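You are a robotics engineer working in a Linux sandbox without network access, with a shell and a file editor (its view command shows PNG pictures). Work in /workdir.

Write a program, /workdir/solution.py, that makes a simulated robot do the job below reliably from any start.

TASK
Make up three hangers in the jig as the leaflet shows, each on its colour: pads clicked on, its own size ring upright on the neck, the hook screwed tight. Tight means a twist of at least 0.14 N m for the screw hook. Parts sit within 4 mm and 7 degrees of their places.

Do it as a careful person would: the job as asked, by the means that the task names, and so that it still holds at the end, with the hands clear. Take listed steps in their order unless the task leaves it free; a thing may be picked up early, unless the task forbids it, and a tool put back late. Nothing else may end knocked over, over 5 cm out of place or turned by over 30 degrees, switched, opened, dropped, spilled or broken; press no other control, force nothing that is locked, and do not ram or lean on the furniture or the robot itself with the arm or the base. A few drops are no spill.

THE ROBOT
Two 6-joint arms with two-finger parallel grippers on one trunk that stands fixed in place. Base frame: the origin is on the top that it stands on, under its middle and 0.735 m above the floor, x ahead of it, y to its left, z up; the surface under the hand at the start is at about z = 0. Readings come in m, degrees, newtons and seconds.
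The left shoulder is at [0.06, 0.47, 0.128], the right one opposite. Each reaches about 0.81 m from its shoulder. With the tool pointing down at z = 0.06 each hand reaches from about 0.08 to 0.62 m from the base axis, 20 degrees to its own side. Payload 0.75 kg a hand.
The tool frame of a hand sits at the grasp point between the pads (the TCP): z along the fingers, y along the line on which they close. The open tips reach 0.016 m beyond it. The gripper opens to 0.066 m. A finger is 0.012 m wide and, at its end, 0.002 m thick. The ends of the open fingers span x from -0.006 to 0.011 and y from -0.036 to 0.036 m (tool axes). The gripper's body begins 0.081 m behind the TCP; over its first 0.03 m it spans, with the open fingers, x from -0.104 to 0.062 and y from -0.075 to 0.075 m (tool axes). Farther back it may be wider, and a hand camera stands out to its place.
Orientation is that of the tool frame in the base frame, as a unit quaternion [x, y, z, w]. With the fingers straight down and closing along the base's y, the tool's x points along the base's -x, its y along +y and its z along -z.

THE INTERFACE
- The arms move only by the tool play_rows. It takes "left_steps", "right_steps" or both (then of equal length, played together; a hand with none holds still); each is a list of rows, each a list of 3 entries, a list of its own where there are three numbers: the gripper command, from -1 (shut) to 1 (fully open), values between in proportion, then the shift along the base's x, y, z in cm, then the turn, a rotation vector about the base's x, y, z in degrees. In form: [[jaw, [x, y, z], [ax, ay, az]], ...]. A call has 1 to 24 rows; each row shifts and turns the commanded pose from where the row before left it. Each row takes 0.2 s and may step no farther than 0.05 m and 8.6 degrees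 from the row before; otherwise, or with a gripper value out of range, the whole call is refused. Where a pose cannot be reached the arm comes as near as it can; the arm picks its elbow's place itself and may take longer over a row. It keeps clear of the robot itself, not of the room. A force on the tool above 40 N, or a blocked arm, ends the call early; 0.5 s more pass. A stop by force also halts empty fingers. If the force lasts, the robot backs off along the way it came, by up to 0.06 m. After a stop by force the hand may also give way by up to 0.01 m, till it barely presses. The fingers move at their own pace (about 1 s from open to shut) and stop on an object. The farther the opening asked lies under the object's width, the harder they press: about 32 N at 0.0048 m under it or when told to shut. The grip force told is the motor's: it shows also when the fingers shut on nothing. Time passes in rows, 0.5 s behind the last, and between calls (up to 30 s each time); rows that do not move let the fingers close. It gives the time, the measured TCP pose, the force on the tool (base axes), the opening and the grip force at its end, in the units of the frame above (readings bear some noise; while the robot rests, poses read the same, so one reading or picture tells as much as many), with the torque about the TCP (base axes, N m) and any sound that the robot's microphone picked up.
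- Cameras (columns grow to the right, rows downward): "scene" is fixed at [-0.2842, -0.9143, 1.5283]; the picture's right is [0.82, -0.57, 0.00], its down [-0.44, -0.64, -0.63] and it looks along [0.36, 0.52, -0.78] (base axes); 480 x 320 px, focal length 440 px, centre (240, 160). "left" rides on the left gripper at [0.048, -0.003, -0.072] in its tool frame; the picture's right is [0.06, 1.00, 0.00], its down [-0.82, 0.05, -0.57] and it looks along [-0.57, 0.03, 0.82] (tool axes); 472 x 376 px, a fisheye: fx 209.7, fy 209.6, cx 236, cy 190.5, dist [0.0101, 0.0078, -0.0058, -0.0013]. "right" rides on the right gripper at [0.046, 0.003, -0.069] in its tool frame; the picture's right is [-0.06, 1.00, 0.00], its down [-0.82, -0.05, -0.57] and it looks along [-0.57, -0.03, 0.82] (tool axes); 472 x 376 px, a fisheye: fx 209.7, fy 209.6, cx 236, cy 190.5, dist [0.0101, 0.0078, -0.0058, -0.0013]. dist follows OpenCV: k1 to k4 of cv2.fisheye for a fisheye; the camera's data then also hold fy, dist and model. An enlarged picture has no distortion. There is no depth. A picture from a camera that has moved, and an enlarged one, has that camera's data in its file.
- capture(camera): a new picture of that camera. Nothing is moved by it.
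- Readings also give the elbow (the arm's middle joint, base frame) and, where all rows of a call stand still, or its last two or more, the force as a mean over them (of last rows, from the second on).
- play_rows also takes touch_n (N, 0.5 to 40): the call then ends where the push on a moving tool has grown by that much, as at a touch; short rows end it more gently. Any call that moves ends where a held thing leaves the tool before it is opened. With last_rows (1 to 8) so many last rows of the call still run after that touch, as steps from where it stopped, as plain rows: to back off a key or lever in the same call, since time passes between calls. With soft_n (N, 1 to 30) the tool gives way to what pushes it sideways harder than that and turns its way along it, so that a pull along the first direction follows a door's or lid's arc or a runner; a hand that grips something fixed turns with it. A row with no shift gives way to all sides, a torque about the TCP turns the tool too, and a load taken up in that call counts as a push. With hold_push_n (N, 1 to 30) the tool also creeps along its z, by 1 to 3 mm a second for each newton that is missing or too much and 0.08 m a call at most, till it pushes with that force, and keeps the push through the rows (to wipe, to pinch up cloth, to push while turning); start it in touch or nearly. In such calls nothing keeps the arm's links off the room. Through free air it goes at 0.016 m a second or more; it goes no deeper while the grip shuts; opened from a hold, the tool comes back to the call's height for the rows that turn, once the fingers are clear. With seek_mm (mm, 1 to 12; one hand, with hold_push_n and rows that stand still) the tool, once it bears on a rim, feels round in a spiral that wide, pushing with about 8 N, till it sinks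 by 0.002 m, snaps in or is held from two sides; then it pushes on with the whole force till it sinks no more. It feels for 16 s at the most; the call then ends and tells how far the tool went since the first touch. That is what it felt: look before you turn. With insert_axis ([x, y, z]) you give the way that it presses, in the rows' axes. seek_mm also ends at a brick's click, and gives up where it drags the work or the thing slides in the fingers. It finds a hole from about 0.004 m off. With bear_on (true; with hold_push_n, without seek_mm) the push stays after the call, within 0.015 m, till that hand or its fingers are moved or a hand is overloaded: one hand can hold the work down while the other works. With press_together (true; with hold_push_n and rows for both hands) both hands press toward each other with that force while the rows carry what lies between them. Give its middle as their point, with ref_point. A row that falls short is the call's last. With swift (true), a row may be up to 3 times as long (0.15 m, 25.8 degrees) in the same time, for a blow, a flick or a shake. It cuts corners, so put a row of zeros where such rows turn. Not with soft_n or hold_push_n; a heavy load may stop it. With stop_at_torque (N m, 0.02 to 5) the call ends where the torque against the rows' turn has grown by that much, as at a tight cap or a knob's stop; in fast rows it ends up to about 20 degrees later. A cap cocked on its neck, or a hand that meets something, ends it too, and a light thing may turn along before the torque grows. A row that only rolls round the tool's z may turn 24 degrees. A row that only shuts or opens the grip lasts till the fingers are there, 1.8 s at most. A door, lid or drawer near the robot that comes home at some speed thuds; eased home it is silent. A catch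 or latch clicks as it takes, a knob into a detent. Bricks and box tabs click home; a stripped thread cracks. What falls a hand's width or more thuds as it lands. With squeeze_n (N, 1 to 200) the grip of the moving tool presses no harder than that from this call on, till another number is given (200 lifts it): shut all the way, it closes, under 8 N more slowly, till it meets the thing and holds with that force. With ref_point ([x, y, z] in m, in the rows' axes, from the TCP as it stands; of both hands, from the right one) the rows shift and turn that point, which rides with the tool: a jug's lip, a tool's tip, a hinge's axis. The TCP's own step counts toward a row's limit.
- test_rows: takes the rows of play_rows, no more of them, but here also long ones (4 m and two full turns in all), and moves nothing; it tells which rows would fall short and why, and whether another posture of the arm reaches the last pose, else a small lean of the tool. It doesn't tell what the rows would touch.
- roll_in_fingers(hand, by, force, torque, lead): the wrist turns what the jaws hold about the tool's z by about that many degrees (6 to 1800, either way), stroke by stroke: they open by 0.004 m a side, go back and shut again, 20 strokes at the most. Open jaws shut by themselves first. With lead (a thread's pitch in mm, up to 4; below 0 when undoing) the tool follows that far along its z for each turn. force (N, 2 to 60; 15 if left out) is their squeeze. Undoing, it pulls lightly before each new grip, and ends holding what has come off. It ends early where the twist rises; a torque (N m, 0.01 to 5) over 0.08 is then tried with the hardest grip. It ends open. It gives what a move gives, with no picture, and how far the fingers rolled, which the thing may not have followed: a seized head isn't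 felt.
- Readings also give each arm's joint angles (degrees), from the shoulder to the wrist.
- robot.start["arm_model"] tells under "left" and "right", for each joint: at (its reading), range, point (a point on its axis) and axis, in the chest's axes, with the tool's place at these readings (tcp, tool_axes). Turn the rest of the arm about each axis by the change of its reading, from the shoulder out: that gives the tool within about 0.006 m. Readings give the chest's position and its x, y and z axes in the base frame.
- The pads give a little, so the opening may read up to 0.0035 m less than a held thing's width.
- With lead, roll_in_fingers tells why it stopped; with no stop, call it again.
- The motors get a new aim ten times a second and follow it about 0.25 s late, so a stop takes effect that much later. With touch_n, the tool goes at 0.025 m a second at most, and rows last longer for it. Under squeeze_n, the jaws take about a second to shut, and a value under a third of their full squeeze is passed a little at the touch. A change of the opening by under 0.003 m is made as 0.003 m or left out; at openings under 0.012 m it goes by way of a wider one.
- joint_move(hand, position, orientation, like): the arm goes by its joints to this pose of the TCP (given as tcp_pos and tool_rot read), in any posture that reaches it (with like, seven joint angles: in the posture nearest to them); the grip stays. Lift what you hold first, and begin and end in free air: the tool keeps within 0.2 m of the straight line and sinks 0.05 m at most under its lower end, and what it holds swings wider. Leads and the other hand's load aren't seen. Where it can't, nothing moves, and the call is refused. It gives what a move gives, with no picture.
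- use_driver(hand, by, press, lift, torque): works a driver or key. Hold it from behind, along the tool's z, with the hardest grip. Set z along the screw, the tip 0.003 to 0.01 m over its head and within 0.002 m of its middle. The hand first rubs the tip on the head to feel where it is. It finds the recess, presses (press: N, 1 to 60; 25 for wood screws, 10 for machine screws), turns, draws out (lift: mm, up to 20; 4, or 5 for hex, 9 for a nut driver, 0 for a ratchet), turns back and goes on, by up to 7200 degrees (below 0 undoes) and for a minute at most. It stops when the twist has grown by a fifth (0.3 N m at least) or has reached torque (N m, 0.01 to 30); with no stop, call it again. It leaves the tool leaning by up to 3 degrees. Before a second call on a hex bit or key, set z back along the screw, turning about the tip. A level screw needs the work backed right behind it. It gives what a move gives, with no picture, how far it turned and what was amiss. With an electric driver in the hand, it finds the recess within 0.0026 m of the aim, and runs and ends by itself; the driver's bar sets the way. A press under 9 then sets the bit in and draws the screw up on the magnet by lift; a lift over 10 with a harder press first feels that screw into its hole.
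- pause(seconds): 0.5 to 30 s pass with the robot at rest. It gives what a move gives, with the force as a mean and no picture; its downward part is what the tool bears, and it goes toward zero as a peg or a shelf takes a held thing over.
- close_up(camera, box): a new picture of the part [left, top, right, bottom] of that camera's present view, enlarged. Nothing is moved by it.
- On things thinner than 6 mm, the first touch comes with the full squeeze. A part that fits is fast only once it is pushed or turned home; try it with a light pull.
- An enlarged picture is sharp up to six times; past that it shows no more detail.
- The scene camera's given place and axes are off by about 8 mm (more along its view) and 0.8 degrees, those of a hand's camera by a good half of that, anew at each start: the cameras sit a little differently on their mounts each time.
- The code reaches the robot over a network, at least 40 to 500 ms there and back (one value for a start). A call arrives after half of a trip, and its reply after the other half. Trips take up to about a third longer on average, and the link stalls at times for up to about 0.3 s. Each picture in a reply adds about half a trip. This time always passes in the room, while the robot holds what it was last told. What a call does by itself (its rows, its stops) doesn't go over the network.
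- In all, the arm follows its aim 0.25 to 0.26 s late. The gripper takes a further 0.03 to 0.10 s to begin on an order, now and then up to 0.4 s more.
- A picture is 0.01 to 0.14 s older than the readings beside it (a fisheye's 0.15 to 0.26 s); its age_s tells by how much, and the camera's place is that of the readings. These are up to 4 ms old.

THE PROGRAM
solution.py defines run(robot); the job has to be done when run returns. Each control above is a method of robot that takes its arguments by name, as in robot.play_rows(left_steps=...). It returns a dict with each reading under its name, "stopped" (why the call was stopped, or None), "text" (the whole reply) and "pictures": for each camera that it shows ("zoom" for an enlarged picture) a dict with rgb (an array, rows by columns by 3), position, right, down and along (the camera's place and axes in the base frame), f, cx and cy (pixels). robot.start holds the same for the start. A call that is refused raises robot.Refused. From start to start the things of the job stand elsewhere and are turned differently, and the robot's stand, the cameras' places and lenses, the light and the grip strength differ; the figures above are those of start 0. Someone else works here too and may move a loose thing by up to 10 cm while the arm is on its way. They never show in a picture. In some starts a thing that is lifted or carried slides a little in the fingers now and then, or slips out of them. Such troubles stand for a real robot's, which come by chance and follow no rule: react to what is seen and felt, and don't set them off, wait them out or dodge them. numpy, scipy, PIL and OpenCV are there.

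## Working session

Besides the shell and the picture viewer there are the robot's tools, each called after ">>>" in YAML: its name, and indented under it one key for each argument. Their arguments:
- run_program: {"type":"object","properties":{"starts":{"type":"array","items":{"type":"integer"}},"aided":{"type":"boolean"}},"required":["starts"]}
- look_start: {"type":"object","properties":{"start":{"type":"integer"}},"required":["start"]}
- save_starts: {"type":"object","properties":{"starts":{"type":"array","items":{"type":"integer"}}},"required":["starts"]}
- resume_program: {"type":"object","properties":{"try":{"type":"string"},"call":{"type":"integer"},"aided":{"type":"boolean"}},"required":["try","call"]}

Start 0 reads:
time: 0.0
left_tcp_pos: [0.281, 0.0629, 0.2724]
left_tool_rot: [0.004, 1.0, 0.007, -0.004]
left_ft_force: [0.0, 0.1, -0.6]
left_wrist_torque: [-0.05, 0.0, 0.01]
left_grip_width: 0.066
left_finger_force: 0.0
left_joint angles: [61.5, 25.6, 0.0, 45.0, 0.1, 110.3, 61.1]
left_elbow: [0.1479, 0.3088, 0.3731]
right_tcp_pos: [0.3243, -0.1385, 0.2572]
right_tool_rot: [0.001, 1.0, -0.006, -0.004]
right_ft_force: [0.3, -0.4, -0.2]
right_wrist_torque: [0.01, -0.02, 0.01]
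right_grip_width: 0.066
right_finger_force: 0.0
right_joint angles: [51.4, 14.3, 0.0, 65.5, 0.0, 101.1, 51.5]
right_elbow: [0.1421, -0.3669, 0.4041]
chest position: [-0.0001, -0.0001, 0.1279]
chest axes: [[1.0, -0.0002, 0.0], [0.0002, 1.0, 0.0], [0.0, 0.0, 1.0]]
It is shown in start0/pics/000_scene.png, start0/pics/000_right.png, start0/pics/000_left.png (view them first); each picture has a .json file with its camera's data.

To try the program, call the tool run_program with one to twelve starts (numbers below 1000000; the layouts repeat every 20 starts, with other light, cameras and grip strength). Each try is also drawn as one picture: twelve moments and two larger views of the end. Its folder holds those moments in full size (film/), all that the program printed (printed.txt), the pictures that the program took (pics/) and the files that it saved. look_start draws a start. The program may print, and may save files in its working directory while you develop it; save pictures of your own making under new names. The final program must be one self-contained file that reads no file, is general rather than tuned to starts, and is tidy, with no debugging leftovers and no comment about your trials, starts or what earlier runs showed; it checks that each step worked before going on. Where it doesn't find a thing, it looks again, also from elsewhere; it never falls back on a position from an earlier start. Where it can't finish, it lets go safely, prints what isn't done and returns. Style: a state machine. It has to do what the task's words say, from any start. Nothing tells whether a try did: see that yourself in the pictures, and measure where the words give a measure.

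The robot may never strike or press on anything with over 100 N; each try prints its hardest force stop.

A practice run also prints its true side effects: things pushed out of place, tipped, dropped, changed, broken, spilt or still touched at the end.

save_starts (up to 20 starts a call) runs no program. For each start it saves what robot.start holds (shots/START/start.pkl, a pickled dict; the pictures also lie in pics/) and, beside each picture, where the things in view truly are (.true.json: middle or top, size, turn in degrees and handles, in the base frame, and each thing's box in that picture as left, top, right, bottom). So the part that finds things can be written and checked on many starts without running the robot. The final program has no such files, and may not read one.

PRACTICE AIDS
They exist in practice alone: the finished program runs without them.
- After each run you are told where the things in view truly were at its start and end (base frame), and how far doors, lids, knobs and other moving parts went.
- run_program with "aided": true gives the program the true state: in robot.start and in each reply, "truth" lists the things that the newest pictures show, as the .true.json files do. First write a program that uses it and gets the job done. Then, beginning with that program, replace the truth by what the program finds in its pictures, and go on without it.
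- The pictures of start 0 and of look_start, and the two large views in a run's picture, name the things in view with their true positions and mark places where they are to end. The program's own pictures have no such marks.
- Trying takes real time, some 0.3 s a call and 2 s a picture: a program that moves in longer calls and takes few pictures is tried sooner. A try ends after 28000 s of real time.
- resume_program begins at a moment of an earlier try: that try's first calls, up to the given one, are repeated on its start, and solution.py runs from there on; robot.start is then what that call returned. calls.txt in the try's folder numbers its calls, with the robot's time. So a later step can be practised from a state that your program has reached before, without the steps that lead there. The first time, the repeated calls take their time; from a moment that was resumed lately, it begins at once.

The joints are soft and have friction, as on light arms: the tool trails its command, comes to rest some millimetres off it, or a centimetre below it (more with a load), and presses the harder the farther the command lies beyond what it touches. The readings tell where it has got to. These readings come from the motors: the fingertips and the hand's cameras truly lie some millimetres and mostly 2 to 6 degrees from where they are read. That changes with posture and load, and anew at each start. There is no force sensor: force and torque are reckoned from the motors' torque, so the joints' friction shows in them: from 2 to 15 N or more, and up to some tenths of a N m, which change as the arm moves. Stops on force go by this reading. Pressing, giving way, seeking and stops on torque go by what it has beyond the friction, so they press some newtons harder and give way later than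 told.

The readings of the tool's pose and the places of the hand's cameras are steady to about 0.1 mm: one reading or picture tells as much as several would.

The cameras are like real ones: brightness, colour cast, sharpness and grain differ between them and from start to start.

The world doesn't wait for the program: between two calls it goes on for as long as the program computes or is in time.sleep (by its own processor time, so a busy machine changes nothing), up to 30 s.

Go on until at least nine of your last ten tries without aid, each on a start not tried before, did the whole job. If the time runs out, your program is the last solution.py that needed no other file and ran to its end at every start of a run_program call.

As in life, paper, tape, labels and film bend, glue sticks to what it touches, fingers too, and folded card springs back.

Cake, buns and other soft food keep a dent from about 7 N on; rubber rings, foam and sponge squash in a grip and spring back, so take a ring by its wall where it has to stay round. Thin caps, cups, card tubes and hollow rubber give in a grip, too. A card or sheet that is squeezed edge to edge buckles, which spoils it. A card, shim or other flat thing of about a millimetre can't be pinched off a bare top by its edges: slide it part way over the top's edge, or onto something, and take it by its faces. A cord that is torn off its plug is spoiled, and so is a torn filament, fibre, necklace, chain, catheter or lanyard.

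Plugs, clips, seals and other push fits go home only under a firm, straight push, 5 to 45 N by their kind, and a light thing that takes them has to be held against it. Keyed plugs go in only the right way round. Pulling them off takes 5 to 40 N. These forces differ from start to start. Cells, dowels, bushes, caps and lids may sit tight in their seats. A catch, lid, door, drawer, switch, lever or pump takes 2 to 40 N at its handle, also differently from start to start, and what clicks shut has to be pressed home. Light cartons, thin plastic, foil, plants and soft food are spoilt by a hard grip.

```bash
cd /workdir && ls -laR . | head -50 && cat start0/pics/*.json; nproc; free -g; python3 -V; pip list 2>/dev/null
```

```text
.:
total 16
drwxr-xr-x  4 agent agent 4096 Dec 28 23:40 .
drwxr-xr-x 22 root  root  4096 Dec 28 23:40 ..
drwxr-xr-x  2 agent agent 4096 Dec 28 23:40 pics
drwxr-xr-x  3 agent agent 4096 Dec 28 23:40 start0

./pics:
total 8
drwxr-xr-x 2 agent agent 4096 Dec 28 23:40 .
drwxr-xr-x 4 agent agent 4096 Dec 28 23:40 ..

./start0:
total 12
drwxr-xr-x 3 agent agent 4096 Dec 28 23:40 .
drwxr-xr-x 4 agent agent 4096 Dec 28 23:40 ..
drwxr-xr-x 2 agent agent 4096 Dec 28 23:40 pics

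./start0/pics:
total 848
drwxr-xr-x 2 agent agent   4096 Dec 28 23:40 .
drwxr-xr-x 3 agent agent   4096 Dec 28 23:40 ..
-rw-r--r-- 1 agent agent    275 Jan  1  1970 000_left.json
-rw-r--r-- 1 agent agent 294121 Jan  1  1970 000_left.png
-rw-r--r-- 1 agent agent    278 Jan  1  1970 000_right.json
-rw-r--r-- 1 agent agent 287198 Jan  1  1970 000_right.png
-rw-r--r-- 1 agent agent    200 Jan  1  1970 000_scene.json
-rw-r--r-- 1 agent agent 260115 Jan  1  1970 000_scene.png
{"position": [0.2341, 0.0586, 0.3445], "right": [-0.0521, 0.9985, 0.0153], "down": [0.8225, 0.0343, 0.5676], "along": [0.5663, 0.0421, -0.8231], "f": 209.7, "cx": 236.0, "cy": 190.5, "fy": 209.6, "dist": [0.0101, 0.0078, -0.0058, -0.0013], "model": "fisheye", "age_s": 0.248}{"position": [0.2792, -0.1348, 0.3264], "right": [0.0613, 0.9981, -0.0117], "down": [0.8221, -0.0439, 0.5676], "along": [0.5659, -0.0444, -0.8232], "f": 209.7, "cx": 236.0, "cy": 190.5, "fy": 209.6, "dist": [0.0101, 0.0078, -0.0058, -0.0013], "model": "fisheye", "age_s": 0.213}{"position": [-0.2842, -0.9143, 1.5283], "right": [0.8206, -0.5715, 0.0], "down": [-0.4442, -0.6379, -0.6291], "along": [0.3595, 0.5162, -0.7774], "f": 439.6, "cx": 240.0, "cy": 160.0, "age_s": 0.091}2
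               total        used        free      shared  buff/cache   available
Mem:               3           0           3           0           0           3
Swap:              0           0           0
Python 3.13.15
```

View /workdir/start0/pics/000_scene.png

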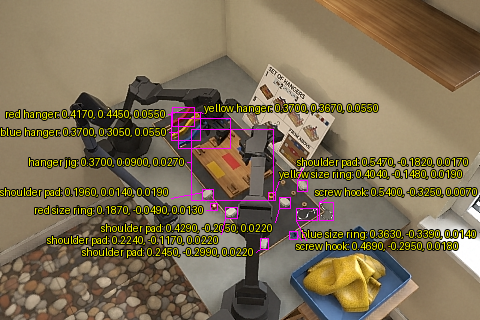

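View /workdir/start0/pics/000_right.png

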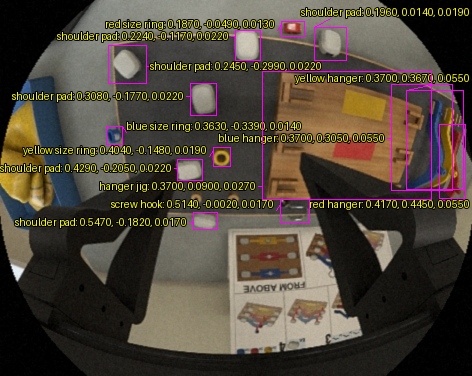

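View /workdir/start0/pics/000_left.png

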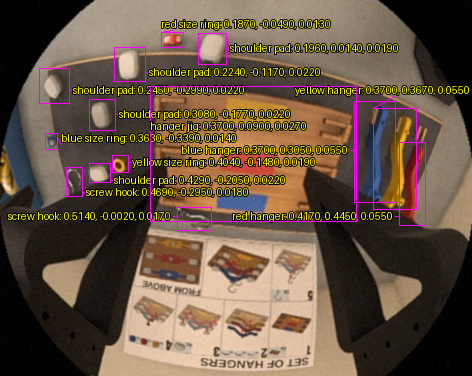

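>>> save_starts:
  starts: [0,1,2,3,4,5,6,7,8,9,10,11,12,13,14,15,16,17,18,19]

```text
shots/0: start.pkl, pics/000_scene.true.json, pics/000_right.true.json, pics/000_left.true.json
shots/1: start.pkl, pics/000_scene.true.json, pics/000_right.true.json, pics/000_left.true.json
shots/2: start.pkl, pics/000_scene.true.json, pics/000_right.true.json, pics/000_left.true.json
shots/3: start.pkl, pics/000_scene.true.json, pics/000_right.true.json, pics/000_left.true.json
shots/4: start.pkl, pics/000_scene.true.json, pics/000_right.true.json, pics/000_left.true.json
shots/5: start.pkl, pics/000_scene.true.json, pics/000_right.true.json, pics/000_left.true.json
shots/6: start.pkl, pics/000_scene.true.json, pics/000_right.true.json, pics/000_left.true.json
shots/7: start.pkl, pics/000_scene.true.json, pics/000_right.true.json, pics/000_left.true.json
shots/8: start.pkl, pics/000_scene.true.json, pics/000_right.true.json, pics/000_left.true.json
shots/9: start.pkl, pics/000_scene.true.json, pics/000_right.true.json, pics/000_left.true.json
shots/10: start.pkl, pics/000_scene.true.json, pics/000_right.true.json, pics/000_left.true.json
shots/11: start.pkl, pics/000_scene.true.json, pics/000_right.true.json, pics/000_left.true.json
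shots/12: start.pkl, pics/000_scene.true.json, pics/000_right.true.json, pics/000_left.true.json
shots/13: start.pkl, pics/000_scene.true.json, pics/000_right.true.json, pics/000_left.true.json
shots/14: start.pkl, pics/000_scene.true.json, pics/000_right.true.json, pics/000_left.true.json
shots/15: start.pkl, pics/000_scene.true.json, pics/000_right.true.json, pics/000_left.true.json
shots/16: start.pkl, pics/000_scene.true.json, pics/000_right.true.json, pics/000_left.true.json
shots/17: start.pkl, pics/000_scene.true.json, pics/000_right.true.json, pics/000_left.true.json
shots/18: start.pkl, pics/000_scene.true.json, pics/000_right.true.json, pics/000_left.true.json
shots/19: start.pkl, pics/000_scene.true.json, pics/000_right.true.json, pics/000_left.true.json
```

>>> look_start:
  start: 1

```text
time: 0.0
left_tcp_pos: [0.3465, 0.0641, 0.2253]
left_tool_rot: [0.002, 1.0, 0.008, -0.005]
left_ft_force: [0.0, 0.1, -0.1]
left_wrist_torque: [-0.01, 0.01, 0.01]
left_grip_width: 0.066
left_finger_force: 0.0
left_joint angles: [54.8, 32.1, 0.0, 43.6, 0.0, 105.4, 54.5]
left_elbow: [0.181, 0.299, 0.351]
right_tcp_pos: [0.2963, -0.295, 0.305]
right_tool_rot: [-0.001, 1.0, -0.004, -0.004]
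right_ft_force: [0.7, 0.3, 0.1]
right_wrist_torque: [-0.04, 0.04, 0.0]
right_grip_width: 0.066
right_finger_force: 0.0
right_joint angles: [36.5, -10.3, 0.0, 86.6, 0.0, 104.4, 36.3]
right_elbow: [0.064, -0.4669, 0.434]
chest position: [-0.0001, 0.0001, 0.1281]
chest axes: [[1.0, -0.0002, 0.0], [0.0002, 1.0, 0.0], [0.0, 0.0, 1.0]]
pictures: runs/002_start1/pics/000_scene.png, runs/002_start1/pics/000_right.png, runs/002_start1/pics/000_left.png
```

```bash
cd /workdir && ls -R shots/0 runs; for f in shots/0/pics/*.true.json; do echo $f; cat $f; echo; done; python3 -c "
import pickle
d=pickle.load(open('shots/0/start.pkl','rb'))
for k,v in d.items():
    if k=='pictures':
        for c,p in v.items(): print(c,{a:(b.shape if a=='rgb' else b) for a,b in p.items()})
    else: print(k,repr(v))
"; python3 -c "
import numpy,scipy,cv2,PIL;print(numpy.__version__,scipy.__version__,cv2.__version__,PIL.__version__)"; ls $(python3 -c "import numpy,os;print(os.path.dirname(os.path.dirname(numpy.__file__)))"); which gcc cc g++ clang
```

```text
runs:
002_start1

runs/002_start1:
pics

runs/002_start1/pics:
000_left.json
000_left.png
000_right.json
000_right.png
000_scene.json
000_scene.png

shots/0:
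pics
start.pkl

shots/0/pics:
000_left.json
000_left.png
000_left.true.json
000_right.json
000_right.png
000_right.true.json
000_scene.json
000_scene.png
000_scene.true.json
shots/0/pics/000_left.true.json
{"time_s": 0.0, "things": [{"name": "yellow hanger", "centre": [0.37, 0.367, 0.055], "size": [0.28, 0.022, 0.088], "yaw": 0.0, "tilt": 0, "foot_top_z": [0.011, 0.099], "box": [373, 108, 416, 209]}, {"name": "yellow size ring", "centre": [0.404, -0.148, 0.019], "size": [0.027, 0.027, 0.015], "yaw": -45.0, "tilt": 0, "foot_top_z": [0.011, 0.026], "box": [112, 155, 128, 172]}, {"name": "red hanger", "centre": [0.417, 0.445, 0.055], "size": [0.28, 0.022, 0.088], "yaw": 3.0, "tilt": 0, "foot_top_z": [0.011, 0.099], "box": [399, 142, 425, 225]}, {"name": "red size ring", "centre": [0.187, -0.049, 0.013], "size": [0.027, 0.027, 0.015], "yaw": -85.0, "tilt": 90, "foot_top_z": [-0.005, 0.03], "box": [161, 32, 183, 47]}, {"name": "blue hanger", "centre": [0.37, 0.305, 0.055], "size": [0.28, 0.022, 0.088], "yaw": 0.0, "tilt": 0, "foot_top_z": [0.011, 0.099], "box": [354, 101, 395, 202]}, {"name": "blue size ring", "centre": [0.363, -0.339, 0.014], "size": [0.027, 0.027, 0.015], "yaw": -43.0, "tilt": 36, "foot_top_z": [-0.003, 0.031], "box": [45, 133, 57, 149]}, {"name": "screw hook", "centre": [0.514, -0.002, 0.017], "size": [0.047, 0.02, 0.086], "yaw": 138.0, "tilt": 97, "foot_top_z": [-0.001, 0.036], "box": [177, 207, 211, 230]}, {"name": "shoulder pad", "centre": [0.429, -0.205, 0.022], "size": [0.044, 0.034, 0.021], "yaw": 100.0, "tilt": 0, "foot_top_z": [0.011, 0.032], "box": [89, 163, 110, 182]}, {"name": "shoulder pad", "centre": [0.547, -0.182, 0.017], "size": [0.044, 0.034, 0.021], "yaw": 72.0, "tilt": 27, "foot_top_z": [0.0, 0.034]}, {"name": "screw hook", "centre": [0.54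, -0.325, 0.007], "size": [0.047, 0.02, 0.086], "yaw": -13.0, "tilt": 96, "foot_top_z": [-0.009, 0.022]}, {"name": "shoulder pad", "centre": [0.308, -0.177, 0.022], "size": [0.044, 0.034, 0.021], "yaw": -169.0, "tilt": 0, "foot_top_z": [0.011, 0.032], "box": [89, 99, 115, 130]}, {"name": "shoulder pad", "centre": [0.224, -0.117, 0.022], "size": [0.044, 0.034, 0.021], "yaw": -175.0, "tilt": 0, "foot_top_z": [0.011, 0.032], "box": [114, 47, 145, 81]}, {"name": "screw hook", "centre": [0.469, -0.295, 0.018], "size": [0.047, 0.02, 0.086], "yaw": -110.0, "tilt": 96, "foot_top_z": [0.002, 0.033], "box": [66, 167, 82, 196]}, {"name": "shoulder pad", "centre": [0.245, -0.299, 0.022], "size": [0.044, 0.034, 0.021], "yaw": 39.0, "tilt": 0, "foot_top_z": [0.011, 0.032], "box": [39, 68, 69, 103]}, {"name": "shoulder pad", "centre": [0.196, 0.014, 0.019], "size": [0.044, 0.034, 0.021], "yaw": 172.0, "tilt": 24, "foot_top_z": [-0.001, 0.038], "box": [198, 33, 226, 64]}, {"name": "hanger jig", "centre": [0.37, 0.09, 0.027], "size": [0.31, 0.22, 0.032], "yaw": -90.0, "tilt": 0, "foot_top_z": [0.011, 0.043], "box": [150, 86, 356, 221]}]}
shots/0/pics/000_right.true.json
{"time_s": 0.0, "things": [{"name": "yellow hanger", "centre": [0.37, 0.367, 0.055], "size": [0.28, 0.022, 0.088], "yaw": 0.0, "tilt": 0, "foot_top_z": [0.011, 0.099], "box": [406, 90, 463, 189]}, {"name": "yellow size ring", "centre": [0.404, -0.148, 0.019], "size": [0.027, 0.027, 0.015], "yaw": -45.0, "tilt": 0, "foot_top_z": [0.011, 0.026], "box": [213, 147, 230, 166]}, {"name": "red hanger", "centre": [0.417, 0.445, 0.055], "size": [0.28, 0.022, 0.088], "yaw": 3.0, "tilt": 0, "foot_top_z": [0.011, 0.099], "box": [439, 124, 465, 198]}, {"name": "red size ring", "centre": [0.187, -0.049, 0.013], "size": [0.027, 0.027, 0.015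], "yaw": -85.0, "tilt": 90, "foot_top_z": [-0.005, 0.03], "box": [281, 21, 304, 36]}, {"name": "blue hanger", "centre": [0.37, 0.305, 0.055], "size": [0.28, 0.022, 0.088], "yaw": 0.0, "tilt": 0, "foot_top_z": [0.011, 0.099], "box": [391, 84, 452, 190]}, {"name": "blue size ring", "centre": [0.363, -0.339, 0.014], "size": [0.027, 0.027, 0.015], "yaw": -43.0, "tilt": 36, "foot_top_z": [-0.003, 0.031], "box": [106, 126, 122, 144]}, {"name": "screw hook", "centre": [0.514, -0.002, 0.017], "size": [0.047, 0.02, 0.086], "yaw": 138.0, "tilt": 97, "foot_top_z": [-0.001, 0.036], "box": [280, 199, 309, 222]}, {"name": "shoulder pad", "centre": [0.429, -0.205, 0.022], "size": [0.044, 0.034, 0.021], "yaw": 100.0, "tilt": 0, "foot_top_z": [0.011, 0.032], "box": [177, 159, 202, 180]}, {"name": "shoulder pad", "centre": [0.547, -0.182, 0.017], "size": [0.044, 0.034, 0.021], "yaw": 72.0, "tilt": 27, "foot_top_z": [0.0, 0.034], "box": [193, 212, 217, 229]}, {"name": "screw hook", "centre": [0.54, -0.325, 0.007], "size": [0.047, 0.02, 0.086], "yaw": -13.0, "tilt": 96, "foot_top_z": [-0.009, 0.022]}, {"name": "shoulder pad", "centre": [0.308, -0.177, 0.022], "size": [0.044, 0.034, 0.021], "yaw": -169.0, "tilt": 0, "foot_top_z": [0.011, 0.032], "box": [190, 83, 216, 115]}, {"name": "shoulder pad", "centre": [0.224, -0.117, 0.022], "size": [0.044, 0.034, 0.021], "yaw": -175.0, "tilt": 0, "foot_top_z": [0.011, 0.032], "box": [235, 30, 260, 60]}, {"name": "screw hook", "centre": [0.469, -0.295, 0.018], "size": [0.047, 0.02, 0.086], "yaw": -110.0, "tilt": 96, "foot_top_z": [0.002, 0.033]}, {"name": "shoulder pad", "centre": [0.245, -0.299, 0.022], "size": [0.044, 0.034, 0.021], "yaw": 39.0, "tilt": 0, "foot_top_z": [0.011, 0.032], "box": [108, 45, 146, 83]}, {"name": "shoulder pad", "centre":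 [0.196, 0.014, 0.019], "size": [0.044, 0.034, 0.021], "yaw": 172.0, "tilt": 24, "foot_top_z": [-0.001, 0.038], "box": [314, 27, 346, 60]}, {"name": "hanger jig", "centre": [0.37, 0.09, 0.027], "size": [0.31, 0.22, 0.032], "yaw": -90.0, "tilt": 0, "foot_top_z": [0.011, 0.043], "box": [262, 71, 431, 199]}]}
shots/0/pics/000_scene.true.json
{"time_s": 0.0, "things": [{"name": "yellow hanger", "centre": [0.37, 0.367, 0.055], "size": [0.28, 0.022, 0.088], "yaw": 0.0, "tilt": 0, "foot_top_z": [0.011, 0.099], "box": [171, 112, 200, 140]}, {"name": "yellow size ring", "centre": [0.404, -0.148, 0.019], "size": [0.027, 0.027, 0.015], "yaw": -45.0, "tilt": 0, "foot_top_z": [0.011, 0.026], "box": [268, 192, 275, 200]}, {"name": "red hanger", "centre": [0.417, 0.445, 0.055], "size": [0.28, 0.022, 0.088], "yaw": 3.0, "tilt": 0, "foot_top_z": [0.011, 0.099], "box": [172, 107, 194, 126]}, {"name": "red size ring", "centre": [0.187, -0.049, 0.013], "size": [0.027, 0.027, 0.015], "yaw": -85.0, "tilt": 90, "foot_top_z": [-0.005, 0.03], "box": [210, 203, 217, 210]}, {"name": "blue hanger", "centre": [0.37, 0.305, 0.055], "size": [0.28, 0.022, 0.088], "yaw": 0.0, "tilt": 0, "foot_top_z": [0.011, 0.099], "box": [178, 118, 230, 148]}, {"name": "blue size ring", "centre": [0.363, -0.339, 0.014], "size": [0.027, 0.027, 0.015], "yaw": -43.0, "tilt": 36, "foot_top_z": [-0.003, 0.031], "box": [289, 231, 297, 239]}, {"name": "screw hook", "centre": [0.514, -0.002, 0.017], "size": [0.047, 0.02, 0.086], "yaw": 138.0, "tilt": 97, "foot_top_z": [-0.001, 0.036]}, {"name": "shoulder pad", "centre": [0.429, -0.205, 0.022], "size": [0.044, 0.034, 0.021], "yaw": 100.0, "tilt": 0, "foot_top_z": [0.011, 0.032], "box": [279, 197, 290, 208]}, {"name": "shoulder pad", "centre": [0.547, -0.182, 0.017], "size": [0.044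, 0.034, 0.021], "yaw": 72.0, "tilt": 27, "foot_top_z": [0.0, 0.034], "box": [297, 180, 307, 191]}, {"name": "screw hook", "centre": [0.54, -0.325, 0.007], "size": [0.047, 0.02, 0.086], "yaw": -13.0, "tilt": 96, "foot_top_z": [-0.009, 0.022], "box": [319, 202, 333, 220]}, {"name": "shoulder pad", "centre": [0.308, -0.177, 0.022], "size": [0.044, 0.034, 0.021], "yaw": -169.0, "tilt": 0, "foot_top_z": [0.011, 0.032]}, {"name": "shoulder pad", "centre": [0.224, -0.117, 0.022], "size": [0.044, 0.034, 0.021], "yaw": -175.0, "tilt": 0, "foot_top_z": [0.011, 0.032], "box": [225, 207, 237, 218]}, {"name": "screw hook", "centre": [0.469, -0.295, 0.018], "size": [0.047, 0.02, 0.086], "yaw": -110.0, "tilt": 96, "foot_top_z": [0.002, 0.033], "box": [296, 208, 317, 220]}, {"name": "shoulder pad", "centre": [0.245, -0.299, 0.022], "size": [0.044, 0.034, 0.021], "yaw": 39.0, "tilt": 0, "foot_top_z": [0.011, 0.032], "box": [260, 238, 268, 249]}, {"name": "shoulder pad", "centre": [0.196, 0.014, 0.019], "size": [0.044, 0.034, 0.021], "yaw": 172.0, "tilt": 24, "foot_top_z": [-0.001, 0.038], "box": [202, 189, 213, 200]}, {"name": "hanger jig", "centre": [0.37, 0.09, 0.027], "size": [0.31, 0.22, 0.032], "yaw": -90.0, "tilt": 0, "foot_top_z": [0.011, 0.043], "box": [191, 129, 273, 200]}]}
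stopped None
text 'time: 0.0\nleft_tcp_pos: [0.281, 0.0629, 0.2724]\nleft_tool_rot: [0.004, 1.0, 0.007, -0.004]\nleft_ft_force: [0.0, 0.1, -0.6]\nleft_wrist_torque: [-0.05, 0.0, 0.01]\nleft_grip_width: 0.066\nleft_finger_force: 0.0\nleft_joint angles: [61.5, 25.6, 0.0, 45.0, 0.1, 110.3, 61.1]\nleft_elbow: [0.1479, 0.3088, 0.3731]\nright_tcp_pos: [0.3243, -0.1385, 0.2572]\nright_tool_rot: [0.001, 1.0, -0.006, -0.004]\nright_ft_force: [0.3, -0.4, -0.2]\nright_wrist_torque: [0.01, -0.02, 0.01]\nright_grip_width: 0.066\nright_finger_force: 0.0\nright_joint angles: [51.4, 14.3, 0.0, 65.5, 0.0, 101.1, 51.5]\nright_elbow: [0.1421, -0.3669, 0.4041]\nchest position: [-0.0001, -0.0001, 0.1279]\nchest axes: [[1.0, -0.0002, 0.0], [0.0002, 1.0, 0.0], [0.0, 0.0, 1.0]]'
time 0.0
left_tcp_pos [0.281, 0.0629, 0.2724]
left_tool_rot [0.004, 1.0, 0.007, -0.004]
left_ft_force [0.0, 0.1, -0.6]
left_wrist_torque [-0.05, 0.0, 0.01]
left_grip_width 0.066
left_finger_force 0.0
left_joint angles [61.5, 25.6, 0.0, 45.0, 0.1, 110.3, 61.1]
left_elbow [0.1479, 0.3088, 0.3731]
right_tcp_pos [0.3243, -0.1385, 0.2572]
right_tool_rot [0.001, 1.0, -0.006, -0.004]
right_ft_force [0.3, -0.4, -0.2]
right_wrist_torque [0.01, -0.02, 0.01]
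right_grip_width 0.066
right_finger_force 0.0
right_joint angles [51.4, 14.3, 0.0, 65.5, 0.0, 101.1, 51.5]
right_elbow [0.1421, -0.3669, 0.4041]
chest position [-0.0001, -0.0001, 0.1279]
chest axes [[1.0, -0.0002, 0.0], [0.0002, 1.0, 0.0], [0.0, 0.0, 1.0]]
scene {'position': array([-0.2842, -0.9143,  1.5283]), 'right': array([ 0.8206, -0.5715,  0.    ]), 'down': array([-0.4442, -0.6379, -0.6291]), 'along': array([ 0.3595,  0.5162, -0.7774]), 'f': 439.6, 'cx': 240.0, 'cy': 160.0, 'age_s': 0.091, 'rgb': (320, 480, 3)}
right {'position': array([ 0.2792, -0.1348,  0.3264]), 'right': array([ 0.0613,  0.9981, -0.0117]), 'down': array([ 0.8221, -0.0439,  0.5676]), 'along': array([ 0.5659, -0.0444, -0.8232]), 'f': 209.7, 'cx': 236.0, 'cy': 190.5, 'fy': 209.6, 'dist': array([ 0.0101,  0.0078, -0.0058, -0.0013]), 'model': 'fisheye', 'age_s': 0.213, 'rgb': (376, 472, 3)}
left {'position': array([0.2341, 0.0586, 0.3445]), 'right': array([-0.0521,  0.9985,  0.0153]), 'down': array([0.8225, 0.0343, 0.5676]), 'along': array([ 0.5663,  0.0421, -0.8231]), 'f': 209.7, 'cx': 236.0, 'cy': 190.5, 'fy': 209.6, 'dist': array([ 0.0101,  0.0078, -0.0058, -0.0013]), 'model': 'fisheye', 'age_s': 0.248, 'rgb': (376, 472, 3)}
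arm_model {'left': {'at': [61.47, 25.63, 0.0, 45.01, 0.13, 110.29, 61.09], 'range': [[-175.0, 175.0], [-104.0, 70.0], [0.0, 0.0], [2.0, 178.0], [-175.0, 175.0], [-105.0, 126.0], [-175.0, 175.0]], 'point': [[0.06, 0.47, -0.048], [0.06, 0.47, 0.0], [0.06, 0.47, 0.0], [0.1476, 0.3088, 0.2448], [0.2378, 0.1431, 0.3111], [0.2828, 0.0602, 0.3442], [0.2818, 0.0616, 0.2395]], 'axis': [[0.0, 0.0, -1.0], [0.8785, 0.4777, 0.0], [0.0, 0.0, 0.0], [0.8785, 0.4777, 0.0], [-0.4506, 0.8288, -0.3316], [0.8789, 0.477, -0.0021], [0.0096, -0.0133, 0.9999]], 'slides': [False, False, False, False, False, False, False], 'tcp': [0.281, 0.0628, 0.1445], 'tool_axes': [[-0.9999, 0.0066, 0.0089], [0.0067, 0.9999, 0.0132], [-0.0088, 0.0132, -0.9999]]}, 'right': {'at': [51.45, 14.27, 0.0, 65.55, 0.0, 101.07, 51.45], 'range': [[-175.0, 175.0], [-104.0, 70.0], [0.0, 0.0], [2.0, 178.0], [-175.0, 175.0], [-105.0, 126.0], [-175.0, 175.0]], 'point': [[0.06, -0.47, -0.048], [0.06, -0.47, 0.0], [0.06, -0.47, 0.0], [0.1421, -0.367, 0.2761], [0.2647, -0.2131, 0.3115], [0.3261, -0.1361, 0.3291], [0.3251, -0.1374, 0.2244]], 'axis': [[0.0, 0.0, 1.0], [-0.782, 0.6232, 0.0], [0.0, 0.0, 0.0], [-0.782, 0.6232, 0.0], [0.6134, 0.7697, 0.1768], [-0.782, 0.6232, 0.0], [-0.0097, -0.0122, -0.9999]], 'slides': [False, False, False, False, False, False, False], 'tcp': [0.3242, -0.1385, 0.1294], 'tool_axes': [[-1.0, 0.0009, 0.0089], [0.0008, 0.9999, -0.0122], [-0.0089, -0.0122, -0.9999]]}}
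2.3.5 1.16.1 4.12.0 12.3.0
OpenGL
PIL
__pycache__
absl
absl_py-2.2.2.dist-info
etils
etils-1.12.0.dist-info
fsspec
fsspec-2024.12.0.dist-info
glfw
glfw-2.10.0.dist-info
importlib_resources
importlib_resources-6.4.4.dist-info
mujoco
mujoco-3.10.0.dist-info
mujoco.libs
numpy
numpy-2.3.5.dist-info
numpy.libs
pillow-12.3.0.dist-info
pillow.libs
pyopengl-3.1.10.dist-info
scipy
scipy-1.16.1.dist-info
scipy.libs
typing_extensions-4.15.0.dist-info
typing_extensions.py
zipp
zipp-3.21.0.dist-infowhich: no gcc in (/usr/local/sbin:/usr/local/bin:/usr/sbin:/usr/bin:/sbin:/bin)
which: no cc in (/usr/local/sbin:/usr/local/bin:/usr/sbin:/usr/bin:/sbin:/bin)
which: no g++ in (/usr/local/sbin:/usr/local/bin:/usr/sbin:/usr/bin:/sbin:/bin)
which: no clang in (/usr/local/sbin:/usr/local/bin:/usr/sbin:/usr/bin:/sbin:/bin)
```

```bash
cd /workdir && mkdir -p dev view && cat > dev/mont.py <<'E'
import pickle,sys,cv2,numpy as np
def load(s): return pickle.load(open(f'/workdir/shots/{s}/start.pkl','rb'))
for cam in ['left','right','scene']:
    for part,rg in enumerate([range(0,12),range(12,20)]):
        ims=[load(s)['pictures'][cam]['rgb'][...,::-1].copy() for s in rg]
        for s,im in zip(rg,ims): cv2.putText(im,str(s),(5,20),0,0.7,(0,255,0),2)
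        rows=[np.hstack(ims[i:i+4]) for i in range(0,len(ims),4)]
        cv2.imwrite(f'/workdir/view/m_{cam}{part}.png',np.vstack(rows))
E
python3 dev/mont.py
```

```text
(no output)
```

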